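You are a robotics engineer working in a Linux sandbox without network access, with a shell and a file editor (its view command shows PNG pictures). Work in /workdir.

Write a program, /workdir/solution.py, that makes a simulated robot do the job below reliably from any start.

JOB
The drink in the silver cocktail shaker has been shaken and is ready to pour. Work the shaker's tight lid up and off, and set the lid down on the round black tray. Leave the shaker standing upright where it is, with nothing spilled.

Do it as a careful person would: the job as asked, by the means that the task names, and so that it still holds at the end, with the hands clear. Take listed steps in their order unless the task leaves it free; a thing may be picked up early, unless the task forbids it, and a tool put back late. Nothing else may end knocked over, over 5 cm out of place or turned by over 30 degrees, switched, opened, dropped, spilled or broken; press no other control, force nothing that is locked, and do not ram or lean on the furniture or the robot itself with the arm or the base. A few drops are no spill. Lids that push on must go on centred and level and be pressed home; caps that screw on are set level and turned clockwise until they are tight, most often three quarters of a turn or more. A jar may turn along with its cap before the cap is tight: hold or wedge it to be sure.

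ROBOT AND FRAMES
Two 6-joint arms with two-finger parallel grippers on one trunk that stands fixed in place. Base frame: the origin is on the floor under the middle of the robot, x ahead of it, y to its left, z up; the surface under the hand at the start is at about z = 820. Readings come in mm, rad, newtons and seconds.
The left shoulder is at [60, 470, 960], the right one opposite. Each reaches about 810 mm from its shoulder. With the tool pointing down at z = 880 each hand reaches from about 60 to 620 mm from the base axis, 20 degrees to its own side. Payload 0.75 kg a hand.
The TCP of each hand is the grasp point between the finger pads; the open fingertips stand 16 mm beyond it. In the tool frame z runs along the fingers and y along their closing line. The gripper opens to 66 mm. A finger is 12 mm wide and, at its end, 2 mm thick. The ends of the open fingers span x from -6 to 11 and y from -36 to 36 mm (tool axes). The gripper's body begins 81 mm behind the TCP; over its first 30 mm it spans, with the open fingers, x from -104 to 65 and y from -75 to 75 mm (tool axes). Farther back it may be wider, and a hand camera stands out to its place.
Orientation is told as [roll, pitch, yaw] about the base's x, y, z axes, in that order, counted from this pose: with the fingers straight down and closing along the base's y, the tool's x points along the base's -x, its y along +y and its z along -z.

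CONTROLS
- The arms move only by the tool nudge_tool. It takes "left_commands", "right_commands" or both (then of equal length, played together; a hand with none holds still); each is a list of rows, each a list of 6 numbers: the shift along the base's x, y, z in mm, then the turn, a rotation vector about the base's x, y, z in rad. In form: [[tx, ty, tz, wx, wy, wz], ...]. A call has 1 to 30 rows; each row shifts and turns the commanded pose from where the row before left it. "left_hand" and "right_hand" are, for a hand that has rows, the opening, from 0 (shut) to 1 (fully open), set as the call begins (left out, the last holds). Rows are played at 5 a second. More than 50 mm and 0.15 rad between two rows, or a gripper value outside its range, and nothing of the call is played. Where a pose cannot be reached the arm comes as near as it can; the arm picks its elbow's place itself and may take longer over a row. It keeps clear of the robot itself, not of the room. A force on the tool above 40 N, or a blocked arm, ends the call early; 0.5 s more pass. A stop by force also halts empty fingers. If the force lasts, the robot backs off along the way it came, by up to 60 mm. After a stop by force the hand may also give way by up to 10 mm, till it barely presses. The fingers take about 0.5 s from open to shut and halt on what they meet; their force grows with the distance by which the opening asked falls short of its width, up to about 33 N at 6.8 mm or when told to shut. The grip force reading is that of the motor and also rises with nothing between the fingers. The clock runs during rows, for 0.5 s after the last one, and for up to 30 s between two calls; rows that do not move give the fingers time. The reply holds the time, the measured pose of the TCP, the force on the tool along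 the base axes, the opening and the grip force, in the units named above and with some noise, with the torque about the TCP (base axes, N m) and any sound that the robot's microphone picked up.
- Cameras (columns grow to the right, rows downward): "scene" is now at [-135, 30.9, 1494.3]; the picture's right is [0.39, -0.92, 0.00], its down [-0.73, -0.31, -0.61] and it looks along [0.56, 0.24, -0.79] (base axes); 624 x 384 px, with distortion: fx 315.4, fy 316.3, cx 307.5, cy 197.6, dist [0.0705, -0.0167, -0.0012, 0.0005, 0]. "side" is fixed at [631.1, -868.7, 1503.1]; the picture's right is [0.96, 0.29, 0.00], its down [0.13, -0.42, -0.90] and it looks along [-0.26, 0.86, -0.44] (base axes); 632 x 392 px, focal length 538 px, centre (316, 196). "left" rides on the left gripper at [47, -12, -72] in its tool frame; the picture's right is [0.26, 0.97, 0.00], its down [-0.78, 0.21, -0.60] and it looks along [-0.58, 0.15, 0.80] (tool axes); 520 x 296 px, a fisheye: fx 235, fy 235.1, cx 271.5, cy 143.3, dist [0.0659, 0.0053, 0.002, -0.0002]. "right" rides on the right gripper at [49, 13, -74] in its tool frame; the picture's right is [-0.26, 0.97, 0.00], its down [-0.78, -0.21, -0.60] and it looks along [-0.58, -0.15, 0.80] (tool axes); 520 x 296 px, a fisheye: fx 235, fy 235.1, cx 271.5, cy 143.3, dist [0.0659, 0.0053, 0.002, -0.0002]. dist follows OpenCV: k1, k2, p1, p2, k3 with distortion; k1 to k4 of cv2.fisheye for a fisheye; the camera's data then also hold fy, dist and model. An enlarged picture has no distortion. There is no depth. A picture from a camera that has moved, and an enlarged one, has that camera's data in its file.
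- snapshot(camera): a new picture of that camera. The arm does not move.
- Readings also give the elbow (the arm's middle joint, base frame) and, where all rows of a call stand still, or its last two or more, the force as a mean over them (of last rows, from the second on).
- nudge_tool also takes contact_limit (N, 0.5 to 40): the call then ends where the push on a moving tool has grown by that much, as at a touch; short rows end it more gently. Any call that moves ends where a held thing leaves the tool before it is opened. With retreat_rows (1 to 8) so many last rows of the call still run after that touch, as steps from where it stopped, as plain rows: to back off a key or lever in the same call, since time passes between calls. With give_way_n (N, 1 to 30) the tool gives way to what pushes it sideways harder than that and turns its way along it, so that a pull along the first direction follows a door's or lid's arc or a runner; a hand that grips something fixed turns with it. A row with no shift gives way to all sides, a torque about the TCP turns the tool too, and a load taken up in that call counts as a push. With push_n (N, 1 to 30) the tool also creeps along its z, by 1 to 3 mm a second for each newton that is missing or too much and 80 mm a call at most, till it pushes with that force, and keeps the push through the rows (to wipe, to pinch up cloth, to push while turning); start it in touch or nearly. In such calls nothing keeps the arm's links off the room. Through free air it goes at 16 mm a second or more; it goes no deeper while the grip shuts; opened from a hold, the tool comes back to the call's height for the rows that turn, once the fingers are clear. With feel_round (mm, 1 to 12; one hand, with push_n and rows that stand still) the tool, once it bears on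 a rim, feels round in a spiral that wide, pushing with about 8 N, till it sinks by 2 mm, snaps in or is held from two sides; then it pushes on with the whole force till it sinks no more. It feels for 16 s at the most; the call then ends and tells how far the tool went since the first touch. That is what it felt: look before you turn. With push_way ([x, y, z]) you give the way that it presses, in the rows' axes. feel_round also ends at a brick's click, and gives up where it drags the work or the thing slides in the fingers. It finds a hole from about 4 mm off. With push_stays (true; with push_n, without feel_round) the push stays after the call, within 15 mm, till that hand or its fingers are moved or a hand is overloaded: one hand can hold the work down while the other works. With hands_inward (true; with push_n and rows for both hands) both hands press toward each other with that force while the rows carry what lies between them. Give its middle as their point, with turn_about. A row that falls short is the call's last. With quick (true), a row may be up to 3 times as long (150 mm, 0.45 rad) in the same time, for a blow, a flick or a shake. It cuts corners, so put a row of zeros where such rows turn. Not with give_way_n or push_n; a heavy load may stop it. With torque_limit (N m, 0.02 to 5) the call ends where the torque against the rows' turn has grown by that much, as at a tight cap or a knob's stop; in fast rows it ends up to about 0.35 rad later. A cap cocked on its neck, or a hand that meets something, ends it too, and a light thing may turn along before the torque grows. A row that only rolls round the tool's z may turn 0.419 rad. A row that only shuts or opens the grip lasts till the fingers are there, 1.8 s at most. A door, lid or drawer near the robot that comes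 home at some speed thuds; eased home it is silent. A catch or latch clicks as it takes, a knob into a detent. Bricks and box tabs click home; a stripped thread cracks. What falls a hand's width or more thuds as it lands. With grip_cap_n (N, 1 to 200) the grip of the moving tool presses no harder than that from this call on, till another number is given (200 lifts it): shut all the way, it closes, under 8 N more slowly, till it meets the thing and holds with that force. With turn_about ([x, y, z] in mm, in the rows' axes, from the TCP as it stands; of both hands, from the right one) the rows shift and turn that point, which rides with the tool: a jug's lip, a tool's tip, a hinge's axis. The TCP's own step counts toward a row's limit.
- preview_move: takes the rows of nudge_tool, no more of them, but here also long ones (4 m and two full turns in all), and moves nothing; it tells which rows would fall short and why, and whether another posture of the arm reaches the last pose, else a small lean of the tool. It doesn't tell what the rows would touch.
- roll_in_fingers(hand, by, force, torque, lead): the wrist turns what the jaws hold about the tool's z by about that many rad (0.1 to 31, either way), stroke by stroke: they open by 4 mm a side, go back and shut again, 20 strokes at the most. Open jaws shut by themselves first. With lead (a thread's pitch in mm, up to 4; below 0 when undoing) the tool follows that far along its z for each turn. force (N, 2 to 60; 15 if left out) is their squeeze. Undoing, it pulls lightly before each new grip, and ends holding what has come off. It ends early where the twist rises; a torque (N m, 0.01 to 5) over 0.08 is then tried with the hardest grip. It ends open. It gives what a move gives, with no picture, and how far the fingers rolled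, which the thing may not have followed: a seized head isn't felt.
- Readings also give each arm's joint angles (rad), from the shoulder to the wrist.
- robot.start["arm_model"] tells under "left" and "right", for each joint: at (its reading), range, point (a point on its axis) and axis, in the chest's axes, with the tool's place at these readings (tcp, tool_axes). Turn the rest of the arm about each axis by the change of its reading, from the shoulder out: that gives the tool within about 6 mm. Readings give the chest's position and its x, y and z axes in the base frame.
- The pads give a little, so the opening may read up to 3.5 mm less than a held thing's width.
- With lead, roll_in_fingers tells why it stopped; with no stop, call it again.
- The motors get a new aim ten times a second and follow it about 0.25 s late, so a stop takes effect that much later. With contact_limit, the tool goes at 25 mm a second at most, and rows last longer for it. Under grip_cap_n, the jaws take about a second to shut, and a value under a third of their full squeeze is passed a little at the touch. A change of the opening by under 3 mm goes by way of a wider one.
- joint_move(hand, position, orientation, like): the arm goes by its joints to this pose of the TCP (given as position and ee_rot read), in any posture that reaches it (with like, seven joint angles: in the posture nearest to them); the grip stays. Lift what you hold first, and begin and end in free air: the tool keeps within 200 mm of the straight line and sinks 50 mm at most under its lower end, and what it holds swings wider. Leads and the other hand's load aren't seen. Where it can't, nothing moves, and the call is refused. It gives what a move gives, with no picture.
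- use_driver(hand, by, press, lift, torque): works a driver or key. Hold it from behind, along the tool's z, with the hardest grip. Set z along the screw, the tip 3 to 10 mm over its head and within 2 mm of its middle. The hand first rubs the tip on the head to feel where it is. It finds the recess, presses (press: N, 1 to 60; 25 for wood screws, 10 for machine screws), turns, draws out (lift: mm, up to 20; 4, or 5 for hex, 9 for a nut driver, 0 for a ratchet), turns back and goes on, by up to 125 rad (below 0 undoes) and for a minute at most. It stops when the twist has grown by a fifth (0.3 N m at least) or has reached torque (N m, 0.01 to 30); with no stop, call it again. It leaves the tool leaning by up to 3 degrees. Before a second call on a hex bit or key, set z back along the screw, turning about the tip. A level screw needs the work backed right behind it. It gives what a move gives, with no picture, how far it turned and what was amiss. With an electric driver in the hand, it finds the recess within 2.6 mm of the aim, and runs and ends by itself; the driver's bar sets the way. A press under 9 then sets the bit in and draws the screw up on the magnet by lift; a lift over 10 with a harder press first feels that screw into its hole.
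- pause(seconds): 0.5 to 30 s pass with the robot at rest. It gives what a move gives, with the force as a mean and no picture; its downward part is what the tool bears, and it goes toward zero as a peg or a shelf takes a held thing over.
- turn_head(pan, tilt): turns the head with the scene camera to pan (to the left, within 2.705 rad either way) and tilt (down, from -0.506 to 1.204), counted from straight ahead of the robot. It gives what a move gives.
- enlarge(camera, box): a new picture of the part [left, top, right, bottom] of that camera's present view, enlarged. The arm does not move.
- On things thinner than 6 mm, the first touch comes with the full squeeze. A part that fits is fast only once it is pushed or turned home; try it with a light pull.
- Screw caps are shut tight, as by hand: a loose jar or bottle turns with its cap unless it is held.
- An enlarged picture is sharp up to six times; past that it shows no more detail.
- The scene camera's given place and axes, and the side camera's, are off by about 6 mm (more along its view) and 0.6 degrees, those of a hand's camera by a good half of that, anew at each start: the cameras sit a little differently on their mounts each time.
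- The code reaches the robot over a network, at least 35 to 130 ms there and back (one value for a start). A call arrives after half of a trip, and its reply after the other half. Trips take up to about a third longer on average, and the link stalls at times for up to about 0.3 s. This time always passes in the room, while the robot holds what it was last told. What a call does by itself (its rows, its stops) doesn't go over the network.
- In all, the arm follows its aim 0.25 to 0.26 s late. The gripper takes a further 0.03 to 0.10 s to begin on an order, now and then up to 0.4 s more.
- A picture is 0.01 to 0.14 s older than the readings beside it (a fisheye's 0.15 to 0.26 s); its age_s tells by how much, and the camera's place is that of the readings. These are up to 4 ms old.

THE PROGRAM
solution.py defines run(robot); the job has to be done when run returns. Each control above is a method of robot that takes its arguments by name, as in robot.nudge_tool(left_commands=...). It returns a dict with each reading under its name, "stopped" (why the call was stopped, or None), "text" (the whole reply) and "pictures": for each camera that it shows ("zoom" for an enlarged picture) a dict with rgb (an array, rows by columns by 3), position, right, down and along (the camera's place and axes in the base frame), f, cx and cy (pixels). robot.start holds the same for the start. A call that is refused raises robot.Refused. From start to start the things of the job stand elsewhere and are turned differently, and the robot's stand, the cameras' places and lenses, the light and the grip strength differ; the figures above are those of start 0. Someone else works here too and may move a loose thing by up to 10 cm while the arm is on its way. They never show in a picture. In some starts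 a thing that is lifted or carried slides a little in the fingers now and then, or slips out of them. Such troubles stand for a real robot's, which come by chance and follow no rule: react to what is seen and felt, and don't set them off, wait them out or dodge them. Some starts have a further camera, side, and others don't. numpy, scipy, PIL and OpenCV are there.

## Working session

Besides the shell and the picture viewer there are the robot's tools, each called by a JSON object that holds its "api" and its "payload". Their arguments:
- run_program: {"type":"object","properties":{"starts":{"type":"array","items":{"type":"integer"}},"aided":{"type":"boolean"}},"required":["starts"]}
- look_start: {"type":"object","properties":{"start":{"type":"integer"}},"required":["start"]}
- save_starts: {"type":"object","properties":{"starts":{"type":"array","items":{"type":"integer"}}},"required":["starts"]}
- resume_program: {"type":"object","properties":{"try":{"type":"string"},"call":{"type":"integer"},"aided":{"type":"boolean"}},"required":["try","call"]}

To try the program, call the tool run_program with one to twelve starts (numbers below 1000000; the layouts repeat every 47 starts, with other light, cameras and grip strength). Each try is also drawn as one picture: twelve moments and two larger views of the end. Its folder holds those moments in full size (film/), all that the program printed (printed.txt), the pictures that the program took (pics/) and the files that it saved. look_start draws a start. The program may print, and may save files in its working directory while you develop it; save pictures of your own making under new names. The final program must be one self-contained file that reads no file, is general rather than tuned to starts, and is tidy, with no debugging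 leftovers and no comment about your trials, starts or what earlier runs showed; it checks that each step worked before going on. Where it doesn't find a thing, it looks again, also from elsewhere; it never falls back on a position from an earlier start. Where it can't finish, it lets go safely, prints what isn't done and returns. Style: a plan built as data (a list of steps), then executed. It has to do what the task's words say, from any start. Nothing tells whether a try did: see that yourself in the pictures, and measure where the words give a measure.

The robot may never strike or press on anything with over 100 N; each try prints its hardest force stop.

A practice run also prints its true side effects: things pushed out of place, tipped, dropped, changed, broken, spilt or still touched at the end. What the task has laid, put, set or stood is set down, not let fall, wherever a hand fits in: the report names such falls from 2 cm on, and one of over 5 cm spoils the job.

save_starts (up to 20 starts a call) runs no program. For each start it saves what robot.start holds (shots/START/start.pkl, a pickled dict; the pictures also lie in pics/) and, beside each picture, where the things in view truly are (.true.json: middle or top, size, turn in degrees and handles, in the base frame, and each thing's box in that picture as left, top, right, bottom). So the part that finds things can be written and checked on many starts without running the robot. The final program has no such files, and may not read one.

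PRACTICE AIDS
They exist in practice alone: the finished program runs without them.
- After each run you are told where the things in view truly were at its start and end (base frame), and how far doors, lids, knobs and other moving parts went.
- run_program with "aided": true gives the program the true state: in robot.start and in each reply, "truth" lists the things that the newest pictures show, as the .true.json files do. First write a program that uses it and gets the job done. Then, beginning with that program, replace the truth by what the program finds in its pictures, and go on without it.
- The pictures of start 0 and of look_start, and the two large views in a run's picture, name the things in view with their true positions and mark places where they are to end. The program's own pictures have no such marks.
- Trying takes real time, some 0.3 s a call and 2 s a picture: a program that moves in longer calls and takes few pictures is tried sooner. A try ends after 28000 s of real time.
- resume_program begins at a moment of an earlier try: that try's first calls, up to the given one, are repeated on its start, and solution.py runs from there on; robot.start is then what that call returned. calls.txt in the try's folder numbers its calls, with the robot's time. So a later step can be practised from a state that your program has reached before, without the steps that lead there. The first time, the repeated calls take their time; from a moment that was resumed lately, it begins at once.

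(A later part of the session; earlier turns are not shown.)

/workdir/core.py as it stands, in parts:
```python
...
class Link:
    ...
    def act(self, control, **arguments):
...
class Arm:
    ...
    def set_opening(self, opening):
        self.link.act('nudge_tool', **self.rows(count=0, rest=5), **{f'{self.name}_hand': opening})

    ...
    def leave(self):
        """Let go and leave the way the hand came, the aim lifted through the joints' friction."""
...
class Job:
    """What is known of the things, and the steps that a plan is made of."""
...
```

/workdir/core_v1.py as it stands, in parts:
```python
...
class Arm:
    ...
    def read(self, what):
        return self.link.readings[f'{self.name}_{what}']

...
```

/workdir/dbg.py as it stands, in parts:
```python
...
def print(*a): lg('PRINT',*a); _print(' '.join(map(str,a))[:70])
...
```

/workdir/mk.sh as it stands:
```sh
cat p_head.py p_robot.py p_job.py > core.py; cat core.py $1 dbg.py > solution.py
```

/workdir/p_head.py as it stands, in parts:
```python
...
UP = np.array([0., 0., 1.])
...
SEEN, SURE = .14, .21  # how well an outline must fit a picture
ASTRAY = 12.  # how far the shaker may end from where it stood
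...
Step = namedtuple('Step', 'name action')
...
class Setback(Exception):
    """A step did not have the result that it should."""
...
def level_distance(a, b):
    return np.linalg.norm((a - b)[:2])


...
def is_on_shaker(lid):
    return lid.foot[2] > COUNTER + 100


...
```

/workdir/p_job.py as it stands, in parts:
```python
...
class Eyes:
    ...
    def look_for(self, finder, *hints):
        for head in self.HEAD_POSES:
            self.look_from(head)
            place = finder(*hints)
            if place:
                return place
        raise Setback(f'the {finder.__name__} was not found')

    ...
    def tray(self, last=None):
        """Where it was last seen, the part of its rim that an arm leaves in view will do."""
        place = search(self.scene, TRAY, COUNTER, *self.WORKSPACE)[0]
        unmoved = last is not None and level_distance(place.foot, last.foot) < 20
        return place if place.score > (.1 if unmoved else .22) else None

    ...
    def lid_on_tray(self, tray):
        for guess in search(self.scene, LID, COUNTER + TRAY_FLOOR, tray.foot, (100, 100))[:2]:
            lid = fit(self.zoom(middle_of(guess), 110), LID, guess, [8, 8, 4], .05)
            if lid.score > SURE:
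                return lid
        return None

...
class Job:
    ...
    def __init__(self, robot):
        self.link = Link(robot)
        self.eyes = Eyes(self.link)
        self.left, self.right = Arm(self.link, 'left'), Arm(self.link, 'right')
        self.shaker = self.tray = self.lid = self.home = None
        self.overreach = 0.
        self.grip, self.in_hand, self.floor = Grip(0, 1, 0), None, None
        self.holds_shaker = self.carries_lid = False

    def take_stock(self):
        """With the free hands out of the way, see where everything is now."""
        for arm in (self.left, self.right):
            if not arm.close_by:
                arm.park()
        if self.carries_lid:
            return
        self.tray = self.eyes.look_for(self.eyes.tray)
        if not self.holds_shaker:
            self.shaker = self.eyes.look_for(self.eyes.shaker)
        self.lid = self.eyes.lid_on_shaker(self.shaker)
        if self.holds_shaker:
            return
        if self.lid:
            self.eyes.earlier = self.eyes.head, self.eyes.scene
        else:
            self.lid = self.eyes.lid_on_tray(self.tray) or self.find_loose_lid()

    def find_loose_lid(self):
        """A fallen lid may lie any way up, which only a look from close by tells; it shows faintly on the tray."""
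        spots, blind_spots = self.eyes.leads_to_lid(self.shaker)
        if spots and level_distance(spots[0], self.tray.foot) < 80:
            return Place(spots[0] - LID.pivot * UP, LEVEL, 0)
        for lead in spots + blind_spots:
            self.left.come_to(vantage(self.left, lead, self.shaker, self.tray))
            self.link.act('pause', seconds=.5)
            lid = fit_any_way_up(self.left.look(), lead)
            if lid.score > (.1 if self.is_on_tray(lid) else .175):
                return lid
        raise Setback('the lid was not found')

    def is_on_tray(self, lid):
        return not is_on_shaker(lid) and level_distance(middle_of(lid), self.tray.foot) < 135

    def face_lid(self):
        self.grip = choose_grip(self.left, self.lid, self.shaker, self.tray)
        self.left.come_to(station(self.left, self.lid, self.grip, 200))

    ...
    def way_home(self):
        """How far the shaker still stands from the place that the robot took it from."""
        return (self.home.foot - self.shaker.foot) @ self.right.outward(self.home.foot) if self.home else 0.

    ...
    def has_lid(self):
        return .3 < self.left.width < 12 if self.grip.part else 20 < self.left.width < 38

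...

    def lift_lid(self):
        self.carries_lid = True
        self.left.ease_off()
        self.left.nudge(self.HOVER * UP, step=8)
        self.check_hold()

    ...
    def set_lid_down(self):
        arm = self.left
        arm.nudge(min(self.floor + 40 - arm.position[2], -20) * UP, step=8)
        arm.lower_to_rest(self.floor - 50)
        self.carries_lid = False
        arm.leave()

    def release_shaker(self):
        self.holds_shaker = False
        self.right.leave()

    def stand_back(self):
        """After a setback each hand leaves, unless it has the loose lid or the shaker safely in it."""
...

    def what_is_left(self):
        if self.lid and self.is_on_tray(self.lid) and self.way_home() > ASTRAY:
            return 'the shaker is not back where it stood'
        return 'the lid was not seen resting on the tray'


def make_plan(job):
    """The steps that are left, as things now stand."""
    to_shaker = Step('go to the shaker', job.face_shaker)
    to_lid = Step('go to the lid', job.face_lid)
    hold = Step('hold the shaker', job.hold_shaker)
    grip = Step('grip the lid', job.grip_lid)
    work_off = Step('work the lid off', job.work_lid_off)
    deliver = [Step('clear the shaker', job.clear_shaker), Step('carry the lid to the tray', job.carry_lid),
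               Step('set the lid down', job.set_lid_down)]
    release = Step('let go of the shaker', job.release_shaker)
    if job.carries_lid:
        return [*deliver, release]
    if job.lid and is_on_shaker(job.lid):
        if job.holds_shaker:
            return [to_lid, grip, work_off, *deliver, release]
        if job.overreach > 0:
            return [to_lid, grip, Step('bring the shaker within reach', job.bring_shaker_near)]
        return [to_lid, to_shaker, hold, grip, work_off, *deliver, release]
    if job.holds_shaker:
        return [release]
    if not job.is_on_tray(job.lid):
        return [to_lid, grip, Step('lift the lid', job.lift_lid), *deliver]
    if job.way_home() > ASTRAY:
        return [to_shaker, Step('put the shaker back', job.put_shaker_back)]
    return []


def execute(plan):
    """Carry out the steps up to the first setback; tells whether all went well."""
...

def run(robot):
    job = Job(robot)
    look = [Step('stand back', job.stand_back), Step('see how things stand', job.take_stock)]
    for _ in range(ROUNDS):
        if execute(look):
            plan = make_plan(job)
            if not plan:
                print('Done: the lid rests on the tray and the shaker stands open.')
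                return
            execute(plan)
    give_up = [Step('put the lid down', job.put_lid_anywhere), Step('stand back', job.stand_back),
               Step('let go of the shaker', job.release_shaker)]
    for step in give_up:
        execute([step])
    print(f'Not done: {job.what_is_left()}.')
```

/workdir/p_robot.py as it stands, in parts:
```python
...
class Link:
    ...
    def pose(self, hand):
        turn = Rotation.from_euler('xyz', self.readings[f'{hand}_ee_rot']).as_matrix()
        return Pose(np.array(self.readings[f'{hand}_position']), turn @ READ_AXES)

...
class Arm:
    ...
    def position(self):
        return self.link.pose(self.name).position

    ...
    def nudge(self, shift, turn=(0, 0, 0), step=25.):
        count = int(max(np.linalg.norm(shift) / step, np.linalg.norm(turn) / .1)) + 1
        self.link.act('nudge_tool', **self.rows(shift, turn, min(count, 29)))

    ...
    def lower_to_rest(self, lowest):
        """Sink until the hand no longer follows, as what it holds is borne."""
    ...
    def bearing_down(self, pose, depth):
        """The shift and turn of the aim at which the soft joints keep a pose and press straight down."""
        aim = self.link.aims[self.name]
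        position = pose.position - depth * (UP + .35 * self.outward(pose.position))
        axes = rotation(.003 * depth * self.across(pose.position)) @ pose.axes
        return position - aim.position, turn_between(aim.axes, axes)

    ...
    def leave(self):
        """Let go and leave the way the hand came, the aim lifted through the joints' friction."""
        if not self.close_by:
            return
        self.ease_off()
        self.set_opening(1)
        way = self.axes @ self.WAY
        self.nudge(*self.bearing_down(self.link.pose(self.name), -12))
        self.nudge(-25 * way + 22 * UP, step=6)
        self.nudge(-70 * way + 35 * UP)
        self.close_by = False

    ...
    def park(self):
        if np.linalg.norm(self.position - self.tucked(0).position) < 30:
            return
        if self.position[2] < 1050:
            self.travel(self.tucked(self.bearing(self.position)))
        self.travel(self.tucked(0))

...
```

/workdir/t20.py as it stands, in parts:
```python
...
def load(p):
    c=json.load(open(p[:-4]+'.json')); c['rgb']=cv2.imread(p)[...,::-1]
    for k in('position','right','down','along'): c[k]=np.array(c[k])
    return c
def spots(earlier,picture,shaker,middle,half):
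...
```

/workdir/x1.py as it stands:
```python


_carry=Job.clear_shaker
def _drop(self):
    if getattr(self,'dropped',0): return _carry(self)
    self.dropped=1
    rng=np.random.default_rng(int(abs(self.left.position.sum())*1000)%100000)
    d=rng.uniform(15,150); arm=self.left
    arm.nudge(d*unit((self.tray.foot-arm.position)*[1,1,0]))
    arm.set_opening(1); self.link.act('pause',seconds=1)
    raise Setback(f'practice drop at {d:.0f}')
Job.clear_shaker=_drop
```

```bash
cd /workdir && python summ.py 'runs/032_*' | cut -c1-330; cat > trk.py <<'E'
import sys,pickle,glob,re,numpy as np
np.set_printoptions(precision=0,suppress=True,linewidth=220)
for d in sorted(sum([glob.glob(a) for a in sys.argv[1:]],[])):
    L=pickle.load(open(d+'/log.pkl','rb'))['log']; txt=open(d+'/log.txt').read()
    n=0; secs=[]
    for l in txt.split('\n'):
        if l.startswith('===== ') and 'SETBACK' not in l: secs.append((l[6:],n))
        m=re.match(r'\[(\d+)\]',l)
        if m: n=int(m.group(1))
    S0=None; print(d[5:])
    for (nm,a),(_,b) in zip(secs,secs[1:]+[('',n)]):
        S=[t for _,_,r in L[a:b] for t in r.get('truth',[]) or [] if t['name']=='cocktail shaker']
        Z=[r['right_position'][2] for _,k,r in L[a:b] if 'right_commands' in k]
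        if not S: continue
        if S0 is None: S0=np.array(S[0]['centre'])
        if nm in('take_stock','face_lid','face_shaker','carry_lid','clear_shaker','set_lid_down'): continue
        print(f"   {nm:18s} end {np.array(S[-1]['centre'])-S0} maxz {max(t['centre'][2] for t in S)-903:.0f} maxtilt {max(t['tilt'] for t in S)} rz {np.array(Z) if nm in ('put_shaker_back','release_shaker','stand_back') else ''}")
E
python trk.py 'runs/032_*'
```

```text
032_start8 S[430 186] [4.  9.2]t0 [4.  9.2]t0 [4.  9.2]t0 dyaw10 lid-tray[-9. 12. 20.]t0 pop[5] heard[]
    fits 23 30 14 22 27 21 18 22 29 25 24 24 26 30 28 30 12 39 27
032_start31 S[574 143] [0. 0.]t0 [-38.7   4.1]t0 [ 3.  10.4]t0 dyaw6 lid-tray[-25. -24.  20.]t0 pop[7] heard[]
    fits 22 32 14 26 19 20 22 20 23 32 14 27 31 25 23 18 22 31 18 27 19 22 22 24 23 28 25 22 23 18 21 29 11 40 30 11 30 26 19 21 9 29 28 12 42 30
    ===== SETBACK in hold_shaker the shaker stands too far from the right arm
032_start125 S[574 143] [0. 0.]t0 [-36.5  -3.2]t0 [4.4 1. ]t0 dyaw6 lid-tray[111. -13.  21.]t122 pop[5] heard[(113, 'thud')]
    fits 24 29 15 26 20 20 21 23 24 29 15 32 32 29 25 20 25 32 16 25 22 22 22 23 29 28 26 21 18 18 12 42 28 13 43 8 4 14 12 31 24 21 22 10 27 32 12 42 7 4 15
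    ===== SETBACK in hold_shaker the shaker stands too far from the right arm
        # stopped in row 6 (left hand): the held thing left the tool; the commanded pose is now the measured one
    ===== SETBACK in clear_shaker stopped in row 6 (left hand): the held thing left the tool; the commanded pose is now the measured one
032_start172 S[574 143] [0. 0.]t0 [-34.9  -1.9]t0 [3.8 3.2]t0 dyaw5 lid-tray[-23.   2.  20.]t0 pop[7] heard[]
    fits 23 30 14 26 21 21 23 21 24 30 15 29 26 24 18 19 22 31 16 27 21 22 21 24 26 27 23 22 18 19 25 27 14 43 28 13 29 24 20 11 29 29 12 40 28
    ===== SETBACK in hold_shaker the shaker stands too far from the right arm
032_start125
   hold_shaker        end [0. 0. 0.] maxz 0 maxtilt 0 rz 
   stand_back         end [0. 0. 0.] maxz 0 maxtilt 0 rz [853. 852. 854. 846. 881.]
   grip_lid           end [0. 0. 0.] maxz 0 maxtilt 0 rz 
   bring_shaker_near  end [-18. -36.   0.] maxz 10 maxtilt 3 rz 
   hold_shaker        end [-20. -31.   0.] maxz 0 maxtilt 0 rz 
   grip_lid           end [-21. -30.   0.] maxz 0 maxtilt 0 rz 
   work_lid_off       end [-21. -30.   0.] maxz 0 maxtilt 1 rz 
   stand_back         end [-21. -30.   0.] maxz 0 maxtilt 0 rz []
   release_shaker     end [-21. -30.   0.] maxz 1 maxtilt 0 rz [847. 849. 856. 865. 906.]
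   find_loose_lid     end [-21. -30.   0.] maxz 0 maxtilt 0 rz 
   put_shaker_back    end [2. 4. 0.] maxz 0 maxtilt 0 rz [873. 859. 859. 859. 861. 859. 859. 859. 862. 862. 862. 856. 856. 852. 845. 886.]
   find_loose_lid     end [2. 4. 0.] maxz 0 maxtilt 0 rz 
032_start172
   hold_shaker        end [0. 0. 0.] maxz 0 maxtilt 0 rz 
   stand_back         end [0. 0. 0.] maxz 0 maxtilt 0 rz [853. 852. 853. 845. 886.]
   grip_lid           end [0. 1. 0.] maxz 0 maxtilt 0 rz 
   bring_shaker_near  end [-19. -34.   0.] maxz 13 maxtilt 3 rz 
   hold_shaker        end [-21. -28.   0.] maxz 0 maxtilt 0 rz 
   grip_lid           end [-21. -28.   0.] maxz 0 maxtilt 0 rz 
   work_lid_off       end [-22. -29.   0.] maxz 0 maxtilt 2 rz 
   release_shaker     end [-22. -29.   0.] maxz 0 maxtilt 0 rz [851. 851. 853. 844. 885.]
   put_shaker_back    end [0. 5. 0.] maxz 0 maxtilt 0 rz [874. 855. 856. 855. 855. 856. 856. 856. 854. 853. 851. 844. 886.]
032_start31
   hold_shaker        end [0. 0. 0.] maxz 0 maxtilt 0 rz 
   stand_back         end [0. 0. 0.] maxz 0 maxtilt 0 rz [847. 847. 848. 846. 878.]
   grip_lid           end [0. 0. 0.] maxz 0 maxtilt 0 rz 
   bring_shaker_near  end [-25. -34.   0.] maxz 11 maxtilt 2 rz 
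   hold_shaker        end [-28. -29.   0.] maxz 0 maxtilt 0 rz 
   grip_lid           end [-28. -27.   0.] maxz 0 maxtilt 0 rz 
   work_lid_off       end [-29. -28.   0.] maxz 0 maxtilt 1 rz 
   release_shaker     end [-29. -27.   0.] maxz 0 maxtilt 0 rz [850. 850. 850. 843. 885.]
   put_shaker_back    end [-6.  9.  0.] maxz 0 maxtilt 0 rz [877. 857. 856. 855. 856. 856. 856. 856. 858. 857. 857. 851. 851. 849. 844. 883.]
032_start8
   hold_shaker        end [-6.  8.  0.] maxz 0 maxtilt 0 rz 
   grip_lid           end [-6.  8.  0.] maxz 0 maxtilt 0 rz 
   work_lid_off       end [-6.  7.  0.] maxz 0 maxtilt 1 rz 
   release_shaker     end [-6.  8.  0.] maxz 0 maxtilt 0 rz [853. 848. 848. 845. 882.]
```

View /workdir/runs/032_start125/film.png

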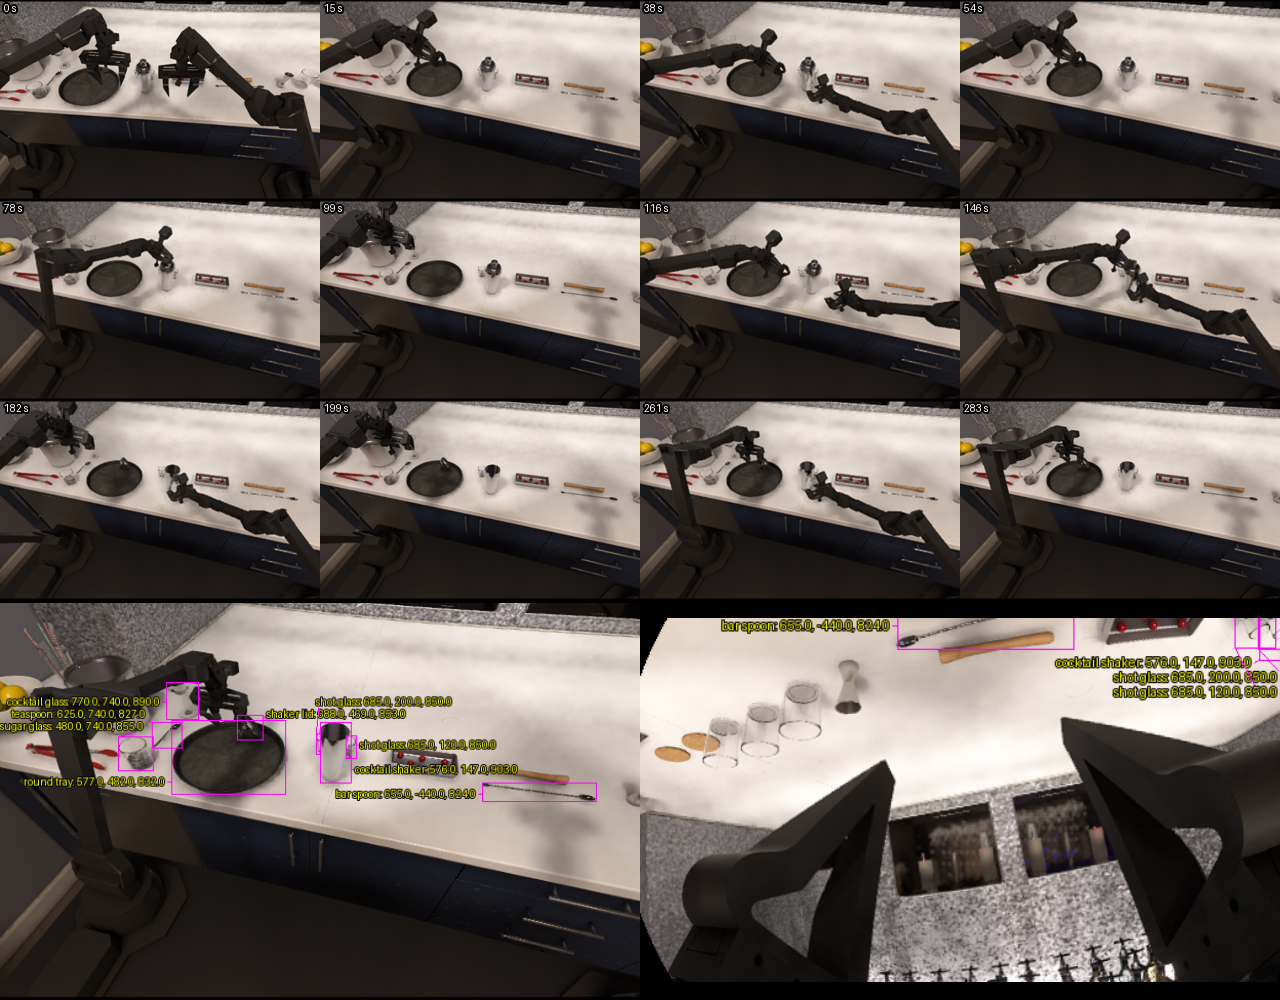

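```bash
cd /workdir && cat > x5.py <<'E'

def _sd(self):
    self.left.set_opening(1); self.link.act('pause',seconds=1)
    self.carries_lid=False; self.left.leave()
Job.set_lid_down=_sd
ROUNDS=2
E
sh mk.sh x5.py
```

```text
(no output)
```

{"api": "run_program", "payload": {"starts": [0,5], "aided": true}}

```text
start 0: the program ran to its end; ended at 124 s after 79 calls; force stops 0; side effects: none; picture: runs/033_start0/film.png
truly, at the start (base frame, mm): cocktail shaker middle [358.0, -3.0, 903.0], turned 94.0 degrees; round tray middle [447.0, 285.0, 832.0], turned -95.0 degrees; shaker lid middle [358.0, -3.0, 1005.0], turned 94.0 degrees; shot glass middle [585.0, 18.0, 850.0], turned -90.0 degrees; cocktail cherry middle [579.0, -184.0, 833.0], turned -40.0 degrees; shot glass middle [585.0, -62.0, 850.0], turned -90.0 degrees; cocktail cherry middle [579.0, -252.0, 833.0], turned 60.0 degrees; garnish dish middle [595.0, -220.0, 835.0], turned -88.0 degrees; cocktail cherry middle [611.0, -150.0, 833.0], turned -90.0 degrees; cocktail cherry middle [611.0, -218.0, 833.0], turned 10.0 degrees
truly, at the end (base frame, mm): cocktail shaker middle [364.0, -1.0, 903.0], turned 86.0 degrees; round tray middle [447.0, 285.0, 832.0], turned -95.0 degrees; sugar glass middle [380.0, 558.0, 855.0], turned -90.0 degrees; shaker lid middle [429.0, 275.0, 852.0], turned 111.0 degrees; teaspoon middle [525.0, 558.0, 827.0], turned -10.0 degrees; bar spoon middle [555.0, -540.0, 824.0], turned -88.0 degrees; muddler middle [615.0, -520.0, 834.0], turned -93.0 degrees; cocktail glass middle [670.0, 558.0, 890.0], turned -90.0 degrees; ice bucket handle middle [496.0, 821.0, 987.0], turned to 93.0 degrees (shut 93.0, open -93.0); cocktail cherry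 middle [611.0, -286.0, 833.0], turned 110.0 degrees; cocktail cherry middle [579.0, -252.0, 833.0], turned 60.0 degrees; tongs middle [360.0, 773.0, 835.0], turned -87.0 degrees
truly, parts that move: ice bucket handle turns from 93 (shut) to -93 (open) degrees: 93 at the start, 93 to 93 on the way, 93 at the end; right glass cupboard door turns from 0 (shut) to 108 (open) degrees: 0 at the start, 0 to 0 on the way, 0 at the end
Done: the lid rests on the tray and the shaker stands open.

start 5: the program ran to its end; ended at 124 s after 83 calls; force stops 0; side effects: none; picture: runs/033_start5/film.png
truly, at the start (base frame, mm): cocktail shaker middle [402.0, -36.0, 903.0], turned 117.0 degrees; round tray middle [530.0, 264.0, 832.0], turned -11.0 degrees; shaker lid middle [402.0, -36.0, 1005.0], turned 117.0 degrees; cocktail cherry middle [629.0, -184.0, 833.0], turned -40.0 degrees; cocktail cherry middle [629.0, -252.0, 833.0], turned 60.0 degrees
truly, at the end (base frame, mm): cocktail shaker middle [410.0, -35.0, 903.0], turned 110.0 degrees; round tray middle [530.0, 264.0, 832.0], turned -11.0 degrees; sugar glass middle [430.0, 557.0, 855.0], turned -90.0 degrees; shaker lid middle [518.0, 282.0, 852.0], turned 147.0 degrees; teaspoon middle [575.0, 557.0, 827.0], turned -10.0 degrees; bar spoon middle [605.0, -540.0, 824.0], turned -88.0 degrees; ice bucket handle middle [546.0, 821.0, 987.0], turned to 93.0 degrees (shut 93.0, open -93.0); cocktail glass middle [720.0, 557.0, 890.0], turned -90.0 degrees; muddler middle [665.0, -520.0, 834.0], turned -93.0 degrees; tongs middle [410.0, 772.0, 835.0], turned -87.0 degrees
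truly, parts that move: ice bucket handle turns from 93 (shut) to -93 (open) degrees: 93 at the start, 93 to 93 on the way, 93 at the end; right glass cupboard door turns from 0 (shut) to 108 (open) degrees: 0 at the start, 0 to 0 on the way, 0 at the end
Done: the lid rests on the tray and the shaker stands open.
```

```bash
cd /workdir && sed -n '/===== carry_lid/,/===== release_shaker/p' runs/033_start0/log.txt | grep -E "T |HEARD|=====" | cut -c1-160; ls runs/033_start0 | grep -v jpg; cat runs/033_start0/printed.txt
```

```text
===== carry_lid
    T shaker[364.0, -1.0, 903.0] y86.0 t0 er lid[436.0, 274.0, 945.0] y111.0 t6
    T shaker[364.0, -1.0, 903.0] y86.0 t0 er lid[436.0, 275.0, 945.0] y111.0 t6
===== set_lid_down
[59] nudge_tool t=91.8 HEARD thud
    T shaker[364.0, -1.0, 903.0] y86.0 t0 er lid[429.0, 275.0, 852.0] y111.0 t0
===== release_shaker
calls.txt
film
film.png
log.pkl
log.txt
pics
printed.txt
solution.py
Done: the lid rests on the tray and the shaker stands open.
```

```bash
cd /workdir && python - <<'E'
def sub(fn,a,b):
    s=open(fn).read(); assert s.count(a)==1,(fn,a,s.count(a)); open(fn,'w').write(s.replace(a,b))
def between(fn,a,b,new):
    s=open(fn).read(); i=s.index(a); j=s.index(b,i); open(fn,'w').write(s[:i]+new+s[j:])
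H,R,J='p_head.py','p_robot.py','p_job.py'
sub(R,"""        way = self.axes @ self.WAY
        self.nudge(*self.bearing_down(self.link.pose(self.name), -12))
        self.nudge(-25 * way + 22 * UP, step=6)
""","""        way, stretch = self.axes @ self.WAY, max(level_distance(self.position, self.shoulder) - 620, 0)
        self.nudge(*self.bearing_down(self.link.pose(self.name), -12))
        self.nudge(-25 * way + (22 + .14 * stretch) * UP, step=6)
""")
sub(J,"        self.holds_shaker = self.carries_lid = False\n","        self.holds_shaker = self.carries_lid = self.lid_placed = False\n        self.retakes = 0\n")
sub(J,"""            self.lid = self.eyes.lid_on_tray(self.tray) or self.find_loose_lid()
""","""            self.lid = self.eyes.lid_on_tray(self.tray) or self.find_loose_lid()
            self.retakes += self.is_on_tray(self.lid) and not self.lid_placed
""")
sub(J,"        if spots and level_distance(spots[0], self.tray.foot) < 80:","        if self.lid_placed and spots and level_distance(spots[0], self.tray.foot) < 80:")
sub(J,"""            if lid.score > (.1 if self.is_on_tray(lid) else .175):
""","""            if lid.score > (.1 if self.is_on_tray(lid) else .175):
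                self.left.park()
""")
sub(J,"""    def face_lid(self):
""","""    def lid_may_stay(self):
        \"\"\"A lid that has fallen on the tray is taken up again to be set down, unless that keeps failing.\"\"\"
        return self.is_on_tray(self.lid) and (self.lid_placed or self.retakes > 4)

    def face_lid(self):
        if not is_on_shaker(self.lid) and self.lid.score < SEEN:
            raise Setback('the lid shows too faintly to be gripped')
""")
sub(J,"""    def lift_lid(self):
        self.carries_lid = True
""","""    def lift_lid(self):
        self.carries_lid, self.lid_placed = True, False
""")
sub(J,"""        arm.lower_to_rest(self.floor - 50)
        self.carries_lid = False
        arm.leave()
""","""        try:
            arm.lower_to_rest(self.floor - 50)
        except Setback:
            slid_out_on_touching = not self.has_lid() and arm.position[2] < self.floor + 15
            if not slid_out_on_touching:
                raise
        self.carries_lid, self.lid_placed = False, True
        arm.leave()
""")
between(J,"    def what_is_left(self):","def make_plan",'''    def verdict(self):
        if not (self.lid and self.is_on_tray(self.lid)):
            return 'Not done: the lid was not seen resting on the tray.'
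        if not self.lid_placed:
            return 'Not done: the lid lies on the tray, but it fell there and was not set down.'
        if self.way_home() > ASTRAY:
            return 'Not done: the shaker is not back where it stood.'
        return 'Done: the lid is set down on the tray and the shaker stands open.'


''')
sub(J,"    if not job.is_on_tray(job.lid):\n        return [to_lid","    if not job.lid_may_stay():\n        return [to_lid")
s=open(J).read(); i=s.index("def run(robot):")
open(J,'w').write(s[:i]+'''def run(robot):
    job = Job(robot)
    look = [Step('stand back', job.stand_back), Step('see how things stand', job.take_stock)]
    give_up = [Step('put the lid down', job.put_lid_anywhere), Step('stand back', job.stand_back),
               Step('let go of the shaker', job.release_shaker)]
    for _ in range(ROUNDS):
        if execute(look):
            plan = make_plan(job)
            if not plan:
                break
            execute(plan)
    else:
        for step in give_up:
            execute([step])
        execute(look)
    print(job.verdict())
''')
sub(J,"""        if self.carries_lid:
            return
        self.tray = self.eyes.look_for(self.eyes.tray)
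""","""        if self.carries_lid:
            return
        self.lid = None
        self.tray = self.eyes.look_for(self.eyes.tray)
""")
s=open('x1.py').read().replace("d=rng.uniform(15,150); arm=self.left","arm=self.left; d=level_distance(arm.position,self.tray.foot)-rng.uniform(0,150)")
open('x6.py','w').write(s)
E
sh mk.sh x6.py; python -c "import solution"
```

```text
(no output)
```

{"api": "run_program", "payload": {"starts": [1,2,3,6,9,11,16,19], "aided": true}}

```text
start 1: the program ran to its end; ended at 181 s after 120 calls; force stops 0; side effects: none; picture: runs/034_start1/film.png
truly, at the start (base frame, mm): cocktail shaker middle [440.0, 78.0, 903.0], turned -108.0 degrees; round tray middle [515.0, 341.0, 832.0], turned -90.0 degrees; shaker lid middle [440.0, 78.0, 1005.0], turned -108.0 degrees; shot glass middle [635.0, 71.0, 850.0], turned -90.0 degrees; shot glass middle [635.0, -9.0, 850.0], turned -90.0 degrees; cocktail cherry middle [629.0, -134.0, 833.0], turned -40.0 degrees
truly, at the end (base frame, mm): cocktail shaker middle [441.0, 77.0, 903.0], turned -106.0 degrees; round tray middle [515.0, 341.0, 832.0], turned -90.0 degrees; sugar glass middle [430.0, 611.0, 855.0], turned -90.0 degrees; shaker lid middle [521.0, 357.0, 852.0], turned -88.0 degrees; bar spoon middle [605.0, -490.0, 824.0], turned -88.0 degrees; teaspoon middle [575.0, 611.0, 827.0], turned -10.0 degrees; muddler middle [665.0, -470.0, 834.0], turned -93.0 degrees; cocktail glass middle [720.0, 611.0, 890.0], turned -90.0 degrees
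truly, parts that move: right glass cupboard door turns from 0 (shut) to 108 (open) degrees: 0 at the start, 0 to 0 on the way, 0 at the end; left glass cupboard door turns from 0 (shut) to 108 (open) degrees: 0 at the start, 0 to 0 on the way, 0 at the end
Could not clear the shaker: practice drop at 277
Done: the lid is set down on the tray and the shaker stands open.

start 2: the program ran to its end; ended at 179 s after 125 calls; force stops 0; side effects: none; picture: runs/034_start2/film.png
truly, at the start (base frame, mm): cocktail shaker middle [356.0, 82.0, 903.0], turned -140.0 degrees; round tray middle [602.0, 366.0, 832.0], turned 96.0 degrees; shaker lid middle [356.0, 82.0, 1005.0], turned -140.0 degrees; shot glass middle [585.0, 136.0, 850.0], turned -90.0 degrees; shot glass middle [585.0, 56.0, 850.0], turned -90.0 degrees; cocktail cherry middle [579.0, -134.0, 833.0], turned -40.0 degrees; cocktail cherry middle [611.0, -100.0, 833.0], turned -90.0 degrees; cocktail cherry middle [579.0, -202.0, 833.0], turned 60.0 degrees; garnish dish middle [595.0, -170.0, 835.0], turned -88.0 degrees; cocktail cherry middle [611.0, -168.0, 833.0], turned 10.0 degrees
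truly, at the end (base frame, mm): cocktail shaker middle [364.0, 87.0, 903.0], turned -147.0 degrees; round tray middle [602.0, 366.0, 832.0], turned 96.0 degrees; sugar glass middle [380.0, 676.0, 855.0], turned -90.0 degrees; bar spoon middle [555.0, -490.0, 824.0], turned -88.0 degrees; shaker lid middle [613.0, 368.0, 852.0], turned -122.0 degrees; muddler middle [615.0, -470.0, 834.0], turned -93.0 degrees; teaspoon middle [525.0, 676.0, 827.0], turned -10.0 degrees; cocktail glass middle [670.0, 676.0, 890.0], turned -90.0 degrees; jigger middle [580.0, -735.0, 864.0], turned -90.0 degrees; ice bucket handle middle [496.0, 871.0, 987.0], turned to 93.0 degrees (shut 93.0, open -93.0)
truly, parts that move: ice bucket handle turns from 93 (shut) to -93 (open) degrees: 93 at the start, 93 to 93 on the way, 93 at the end; right glass cupboard door turns from 0 (shut) to 108 (open) degrees: 0 at the start, 0 to 0 on the way, 0 at the end
Could not clear the shaker: practice drop at 310
Done: the lid is set down on the tray and the shaker stands open.

start 3: the program ran to its end; ended at 281 s after 188 calls; force stops 0; side effects: none; picture: runs/034_start3/film.png
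truly, at the start (base frame, mm): cocktail shaker middle [490.0, -73.0, 903.0], turned 159.0 degrees; round tray middle [677.0, 335.0, 832.0], turned -93.0 degrees; shaker lid middle [490.0, -73.0, 1005.0], turned 159.0 degrees; cocktail cherry middle [629.0, -202.0, 833.0], turned 60.0 degrees; cocktail cherry middle [629.0, -134.0, 833.0], turned -40.0 degrees; garnish dish middle [645.0, -170.0, 835.0], turned -88.0 degrees; cocktail cherry middle [661.0, -236.0, 833.0], turned 110.0 degrees; cocktail cherry middle [661.0, -168.0, 833.0], turned 10.0 degrees; cocktail cherry middle [661.0, -100.0, 833.0], turned -90.0 degrees
truly, at the end (base frame, mm): cocktail shaker middle [496.0, -72.0, 903.0], turned 147.0 degrees; round tray middle [677.0, 335.0, 832.0], turned -93.0 degrees; sugar glass middle [491.0, 650.0, 855.0], turned -90.0 degrees; bar spoon middle [605.0, -490.0, 824.0], turned -88.0 degrees; muddler middle [665.0, -470.0, 834.0], turned -93.0 degrees; shaker lid middle [667.0, 320.0, 852.0], turned -177.0 degrees
truly, parts that move: right glass cupboard door turns from 0 (shut) to 108 (open) degrees: 0 at the start, 0 to 0 on the way, 0 at the end
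Could not clear the shaker: practice drop at 328
Could not carry the lid to the tray: stopped in row 5 (left hand): the
Could not lift the lid: the lid is not in the fingers
Could not stand back: stopped in row 1 (left hand): the held thing lef
Done: the lid is set down on the tray and the shaker stands open.

start 6: the program ran to its end; ended at 316 s after 145 calls; force stops 0; side effects: none; picture: runs/034_start6/film.png
truly, at the start (base frame, mm): cocktail shaker middle [422.0, 107.0, 903.0], turned 173.0 degrees; round tray middle [475.0, 427.0, 832.0], turned -177.0 degrees; shaker lid middle [422.0, 107.0, 1005.0], turned 173.0 degrees; cocktail cherry middle [629.0, -134.0, 833.0], turned -40.0 degrees; shot glass middle [635.0, 157.0, 850.0], turned -90.0 degrees; cocktail cherry middle [629.0, -202.0, 833.0], turned 60.0 degrees; shot glass middle [635.0, 77.0, 850.0], turned -90.0 degrees
truly, at the end (base frame, mm): cocktail shaker middle [423.0, 109.0, 903.0], turned 172.0 degrees; round tray middle [475.0, 427.0, 832.0], turned -177.0 degrees; shaker lid middle [460.0, 302.0, 862.0], turned -178.0 degrees; sugar glass middle [430.0, 697.0, 855.0], turned -90.0 degrees; bar spoon middle [605.0, -490.0, 824.0], turned -88.0 degrees; muddler middle [665.0, -470.0, 834.0], turned -93.0 degrees; teaspoon middle [575.0, 697.0, 827.0], turned -10.0 degrees
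truly, parts that move: right glass cupboard door turns from 0 (shut) to 108 (open) degrees: 0 at the start, 0 to 0 on the way, 0 at the end
Could not clear the shaker: practice drop at 187
Could not go to the lid: joint_move was refused: it found no way there
Could not go to the lid: joint_move was refused: it found no way there
Could not go to the lid: joint_move was refused: it found no way there
Could not go to the lid: joint_move was refused: it found no way there
Not done: the lid lies on the tray, but it fell there and was not set

start 9: the program ran to its end; ended at 675 s after 437 calls; force stops 1, the hardest at 40 N; side effects: shaker tipped; spilled 146 ml or g; shaker was pushed out of place; something was spilt; picture: runs/034_start9/film.png
truly, at the start (base frame, mm): cocktail shaker middle [512.0, -126.0, 903.0], turned 106.0 degrees; round tray middle [532.0, 278.0, 832.0], turned 176.0 degrees; shaker lid middle [512.0, -126.0, 1005.0], turned 106.0 degrees; shot glass middle [635.0, 23.0, 850.0], turned -90.0 degrees; shot glass middle [635.0, -57.0, 850.0], turned -90.0 degrees
truly, at the end (base frame, mm): cocktail shaker middle [505.0, -198.0, 856.0], turned 146.0 degrees; round tray middle [532.0, 278.0, 832.0], turned 176.0 degrees; sugar glass middle [430.0, 563.0, 855.0], turned -90.0 degrees; bar spoon middle [605.0, -540.0, 824.0], turned -88.0 degrees; teaspoon middle [575.0, 563.0, 827.0], turned -10.0 degrees; muddler middle [665.0, -520.0, 834.0], turned -93.0 degrees; cocktail glass middle [720.0, 563.0, 890.0], turned -90.0 degrees; cocktail cherry middle [629.0, -252.0, 833.0], turned 60.0 degrees
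truly, parts that move: ice bucket handle turns from 93 (shut) to -93 (open) degrees: 93 at the start, 93 to 93 on the way, 93 at the end; right glass cupboard door turns from 0 (shut) to 108 (open) degrees: 0 at the start, 0 to 0 on the way, 0 at the end
Could not clear the shaker: practice drop at 246
Could not see how things stand: the shaker was not found
Could not see how things stand: the shaker was not found
Could not see how things stand: the shaker was not found
Could not see how things stand: the shaker was not found
Could not see how things stand: the shaker was not found
Could not see how things stand: the shaker was not found
Could not see how things stand: the shaker was not found
Could not see how things stand: the shaker was not found
Could not see how things stand: the shaker was not found
Could not see how things stand: the shaker was not found
Could not see how things stand: the shaker was not found
Not done: the lid was not seen resting on the tray.

start 11: the program ran to its end; ended at 187 s after 128 calls; force stops 0; side effects: none; picture: runs/034_start11/film.png
truly, at the start (base frame, mm): cocktail shaker middle [506.0, -62.0, 903.0], turned -68.0 degrees; round tray middle [482.0, 357.0, 832.0], turned -167.0 degrees; shaker lid middle [506.0, -62.0, 1005.0], turned -68.0 degrees; cocktail cherry middle [629.0, -202.0, 833.0], turned 60.0 degrees; cocktail cherry middle [629.0, -134.0, 833.0], turned -40.0 degrees
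truly, at the end (base frame, mm): cocktail shaker middle [507.0, -61.0, 903.0], turned -67.0 degrees; round tray middle [482.0, 357.0, 832.0], turned -167.0 degrees; shaker lid middle [492.0, 369.0, 852.0], turned -39.0 degrees; sugar glass middle [490.0, 650.0, 855.0], turned -90.0 degrees; bar spoon middle [605.0, -490.0, 824.0], turned -88.0 degrees; muddler middle [665.0, -470.0, 834.0], turned -93.0 degrees
truly, parts that move: right glass cupboard door turns from 0 (shut) to 108 (open) degrees: 0 at the start, 0 to 0 on the way, 0 at the end; left glass cupboard door turns from 0 (shut) to 108 (open) degrees: 0 at the start, 0 to 0 on the way, 0 at the end
Could not clear the shaker: practice drop at 321
Done: the lid is set down on the tray and the shaker stands open.

start 16: the program ran to its end; ended at 216 s after 133 calls; force stops 0; side effects: none; picture: runs/034_start16/film.png
truly, at the start (base frame, mm): cocktail shaker middle [505.0, -57.0, 903.0], turned 168.0 degrees; round tray middle [482.0, 363.0, 832.0], turned 93.0 degrees; shaker lid middle [505.0, -57.0, 1005.0], turned 168.0 degrees; shot glass middle [635.0, 75.0, 850.0], turned -90.0 degrees; shot glass middle [635.0, -5.0, 850.0], turned -90.0 degrees
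truly, at the end (base frame, mm): cocktail shaker middle [511.0, -57.0, 903.0], turned 166.0 degrees; round tray middle [482.0, 363.0, 832.0], turned 93.0 degrees; shaker lid middle [492.0, 371.0, 852.0], turned -169.0 degrees; sugar glass middle [430.0, 615.0, 855.0], turned -90.0 degrees; bar spoon middle [605.0, -490.0, 824.0], turned -88.0 degrees; teaspoon middle [575.0, 615.0, 827.0], turned -10.0 degrees; muddler middle [665.0, -470.0, 834.0], turned -93.0 degrees; cocktail glass middle [720.0, 615.0, 890.0], turned -90.0 degrees
truly, parts that move: right glass cupboard door turns from 0 (shut) to 108 (open) degrees: 0 at the start, 0 to 0 on the way, 0 at the end; left glass cupboard door turns from 0 (shut) to 108 (open) degrees: 0 at the start, 0 to 0 on the way, 0 at the end
Could not clear the shaker: practice drop at 281
Done: the lid is set down on the tray and the shaker stands open.

start 19: the program ran to its end; ended at 157 s after 107 calls; force stops 0; side effects: none; picture: runs/034_start19/film.png
truly, at the start (base frame, mm): cocktail shaker middle [502.0, 73.0, 903.0], turned -180.0 degrees; round tray middle [430.0, 351.0, 832.0], turned -179.0 degrees; shaker lid middle [502.0, 73.0, 1005.0], turned -180.0 degrees; shot glass middle [609.0, 110.0, 850.0], turned -90.0 degrees; cocktail cherry middle [579.0, -134.0, 833.0], turned -40.0 degrees; shot glass middle [609.0, 30.0, 850.0], turned -90.0 degrees; cocktail cherry middle [579.0, -202.0, 833.0], turned 60.0 degrees; cocktail cherry middle [611.0, -100.0, 833.0], turned -90.0 degrees; garnish dish middle [595.0, -170.0, 835.0], turned -88.0 degrees; cocktail cherry middle [611.0, -168.0, 833.0], turned 10.0 degrees
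truly, at the end (base frame, mm): cocktail shaker middle [507.0, 75.0, 903.0], turned 177.0 degrees; round tray middle [430.0, 351.0, 832.0], turned -179.0 degrees; shaker lid middle [427.0, 313.0, 852.0], turned -171.0 degrees; sugar glass middle [404.0, 650.0, 855.0], turned -90.0 degrees; bar spoon middle [555.0, -490.0, 824.0], turned -88.0 degrees; muddler middle [615.0, -470.0, 834.0], turned -93.0 degrees; teaspoon middle [549.0, 650.0, 827.0], turned -10.0 degrees; cocktail glass middle [694.0, 650.0, 890.0], turned -90.0 degrees; jigger middle [580.0, -735.0, 864.0], turned -90.0 degrees
truly, parts that move: ice bucket handle turns from 93 (shut) to -93 (open) degrees: 93 at the start, 93 to 93 on the way, 93 at the end; right glass cupboard door turns from 0 (shut) to 108 (open) degrees: 0 at the start, 0 to 0 on the way, 0 at the end
Could not clear the shaker: practice drop at 249
Could not go to the lid: joint_move was refused: it found no way there
Could not go to the lid: joint_move was refused: it found no way there
Could not go to the lid: joint_move was refused: it found no way there
Could not go to the lid: joint_move was refused: it found no way there
Not done: the lid lies on the tray, but it fell there and was not set
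```

```bash
cd /workdir && sed -n '/practice drop/,/was not found/p' runs/034_start9/log.txt | grep -vE '>> look|snapshot|enlarge' | paste -sd' ' | sed 's/ \[\([0-9]*\)\] /\n[\1] /g; s/ =====/\n=====/g; s/ >>/\n  >>/g; s/nudge_tool//g; s/  */ /g' | cut -c1-290 | head -70
```

```text
===== SETBACK in clear_shaker practice drop at 246 PRINT Could not clear the shaker: practice drop at 246
===== stand_back
[61] t=88.8 l c[ 0.4 -0.2 -9.8] p[ 533.3 143.6 1055.4] F[13. -7.8 2.8] w65.9 g0.1 q[ 4. 16. -8.]
[62] t=90.3 l c[0. 0. 0.] p[ 533.2 143.8 1055.4] F[11.3 -6.5 1.8] w65.9 g0.1 q[ 4. 16. -8.]
[63] t=91.4 l c[ 1.6 -1. 4.4] p[ 535.2 143.5 1058.2] F[12.6 -8.4 0.7] w65.9 g0.0 q[ 3. 14. -7.]
[64] t=93.4 l c[-19.9 14.9 24.8] p[ 516.6 157.3 1083.5] F[ 13.3 -10.3 0.8] w65.9 g0.0 q[ 3. 16. -7.]
[65] t=95.0 l c[-55.7 41.7 42.7] p[ 463.7 198.5 1132.8] F[12.8 -7. 2.1] w65.9 g0.0 q[ 2. 23. -6.]
===== take_stock
[66] joint_move t=96.4 l c[ 390. 470. 1160.] p[ 394.3 468.8 1153.5] F[11.7 -1.8 6.9] w65.9 g0.1 q[ 0. 56. -0.]
 >> search 20 [ 0. 0. 100.] [([535, 280], 0.48), ([490, 280], 0.15), ([545, 735], 0.11)]
 >> fit 0.145 [ 525.8 -120.2 997.9] d [8.4 2.8 2.9] tilt [0.7 2. ]
 >> fit 0.387 [ 521.6 -117.1 976.5] d [ 4.2 6. -2.6] tilt [-0.3 0.1]
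===== release_shaker
[69] t=100.9 r c[-0.3 0.6 0.3] p[ 493.5 -107.6 855.5] F[-0.9 -0.5 -2. ] w63.5 g31.2 q[ 0. -28. -6.]
[70] t=102.5 r c[0. 0. 0.] p[ 493.7 -107.4 856. ] F[-0.8 -1.3 -1.3] w66.1 g0.0 q[ 0. -28. -6.]
[71] t=103.5 r c[1.8 1.6 6.5] p[ 494.9 -106.6 858.6] F[-2.8 -3.6 -1.1] w66.1 g0.0 q[ 0. -29. -6.]
[72] t=105.5 r c[-18.5 -16.8 22.2] p[ 476.9 -120.5 876.2] F[ 9.2 8.6 -13.1] w66.1 g0.1 q[ 0. -28. -6.] T shaker[506.0, -123.0, 903.0] y112.0 t0 er lid[527.0, 170.0, 852.0] y-177.0 t0
[73] t=107.1 r c[-51.8 -47. 35.6] p[ 425.3 -167.9 916.1] F[10.2 8.6 -7.9] w66.1 g0.0 q[ 0. -29. -6.] T shaker[472.0, -156.0, 875.0] y128.0 t100 er lid[527.0, 170.0, 852.0] y-177.0 t0
===== stand_back
===== take_stock
[74] joint_move t=109.5 r c[ 314.3 -259.7 1160. ] p[ 317.4 -257.8 1146.7] F[ 1. 2.9 -7.2] w66.1 g0.0 q[-1. 56. 1.] T shaker[505.0, -198.0, 856.0] y146.0 t86
[75] joint_move t=111.1 r c[ 390. -470. 1160.] p[ 390.2 -468.8 1151.9] F[-4.2 2. -9. ] w66.1 g0.1 q[ 0. 57. -0.]
 >> search 20 [ 0. 0. 100.] [([535, 280], 0.48), ([490, 275], 0.14), ([550, 730], 0.11)]
 >> search 80 [ 0. 0. 100.] [([395, 135], 0.12), ([370, 315], 0.11), ([435, 565], 0.11)]
 >> search 80 [ 0. 0. 100.] [([355, 475], 0.13), ([380, 130], 0.13), ([435, 565], 0.11)]
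 >> fit 0.071 [360.7 480.4 901.7] d [5.7 5.4 1.7] tilt [-0.4 0.1]
 >> fit 0.065 [383. 133.2 897.9] d [ 3. 3.2 -2.1] tilt [0.1 0.1]
 >> fit 0.069 [393.8 132.9 897.2] d [-1.2 -2.1 -2.8] tilt [-0.1 0.3]
 >> fit 0.055 [368.9 314.8 902.5] d [-1.1 -0.2 2.5] tilt [ 0.4 -0.1]
 >> fit 0.096 [433.5 566.4 902.3] d [-1.5 1.4 2.3] tilt [-0.1 -0.1]
 >> fit 0.092 [433.9 567. 901.6] d [-1.1 2. 1.6] tilt [0.1 0.1]
[84] turn_head t=125.0
 >> search 80 [ 0. 0. 100.] [([395, 125], 0.1), ([440, 565], 0.09), ([480, -210], 0.09)]
 >> search 80 [ 0. 0. 100.] [([440, 565], 0.11), ([345, 485], 0.1), ([690, 550], 0.1)]
 >> fit 0.095 [436.1 561.1 903.9] d [-3.9 -3.9 3.9] tilt [-0.4 0.4]
 >> fit 0.062 [346.8 484.5 898.7] d [ 1.8 -0.5 -1.3] tilt [-0. 0.2]
 >> fit 0.057 [691.1 547.3 903.6] d [ 1.1 -2.7 3.6] tilt [-0.3 -0. ]
 >> fit 0.046 [396.1 123.5 900. ] d [ 1.1 -1.5 0. ] tilt [-0. 0.3]
 >> fit 0.104 [436.9 561.7 903.1] d [-3.1 -3.3 3.1] tilt [-0.4 0.4]
 >> fit 0.052 [ 476.1 -212.6 901.1] d [-3.9 -2.6 1.1] tilt [-0. 0.]
[92] turn_head t=135.6
 >> search 80 [ 0. 0. 100.] [([385, 140], 0.13), ([365, 325], 0.11), ([425, 660], 0.09)]
 >> search 80 [ 0. 0. 100.] [([375, 140], 0.15), ([685, 540], 0.14), ([355, 485], 0.11)]
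 >> fit 0.081 [378.2 141.3 896.7] d [ 3.2 1.3 -3.3] tilt [0.1 0.5]
 >> fit 0.076 [681.9 551.6 901.5] d [-3.1 11.6 1.5] tilt [-0.9 0.1]
 >> fit 0.06 [384.7 142. 900.6] d [-0.3 2. 0.6] tilt [ 0.2 -0.1]
 >> fit 0.071 [358.5 490.1 899.7] d [ 3.5 5.1 -0.3] tilt [-0.3 0.4]
 >> fit 0.064 [364.4 323.4 901.1] d [-0.6 -1.6 1.1] tilt [-0. 0.4]
 >> fit 0.034 [425.4 657.9 900.3] d [ 0.4 -2.1 0.3] tilt [0.1 0.1]
[100] turn_head t=146.4
 >> search 80 [ 0. 0. 100.] [([385, 130], 0.11), ([435, 565], 0.1), ([435, -40], 0.1)]
 >> search 80 [ 0. 0. 100.] [([205, 655], 0.12), ([375, 130], 0.12), ([360, 480], 0.12)]
 >> fit 0.037 [201. 664.1 900.3] d [-4. 9.1 0.3] tilt [0.1 0.1]
 >> fit 0.072 [378. 129.9 894.6] d [ 3. -0.1 -5.4] tilt [-0.1 0.4]
 >> fit 0.068 [352.7 469.3 898.3] d [ -7.3 -10.7 -1.7] tilt [0.2 0.3]
 >> fit 0.061 [379.5 130.1 903.7] d [-5.5 0.1 3.7] tilt [0.2 0. ]
 >> fit 0.082 [434.4 562.1 901.2] d [-0.6 -2.9 1.2] tilt [-0.2 0.3]
 >> fit 0.055 [432.7 -36.4 903.3] d [-2.3 3.6 3.3] tilt [-0.3 -0.2]
===== SETBACK in take_stock the shaker was not found
```

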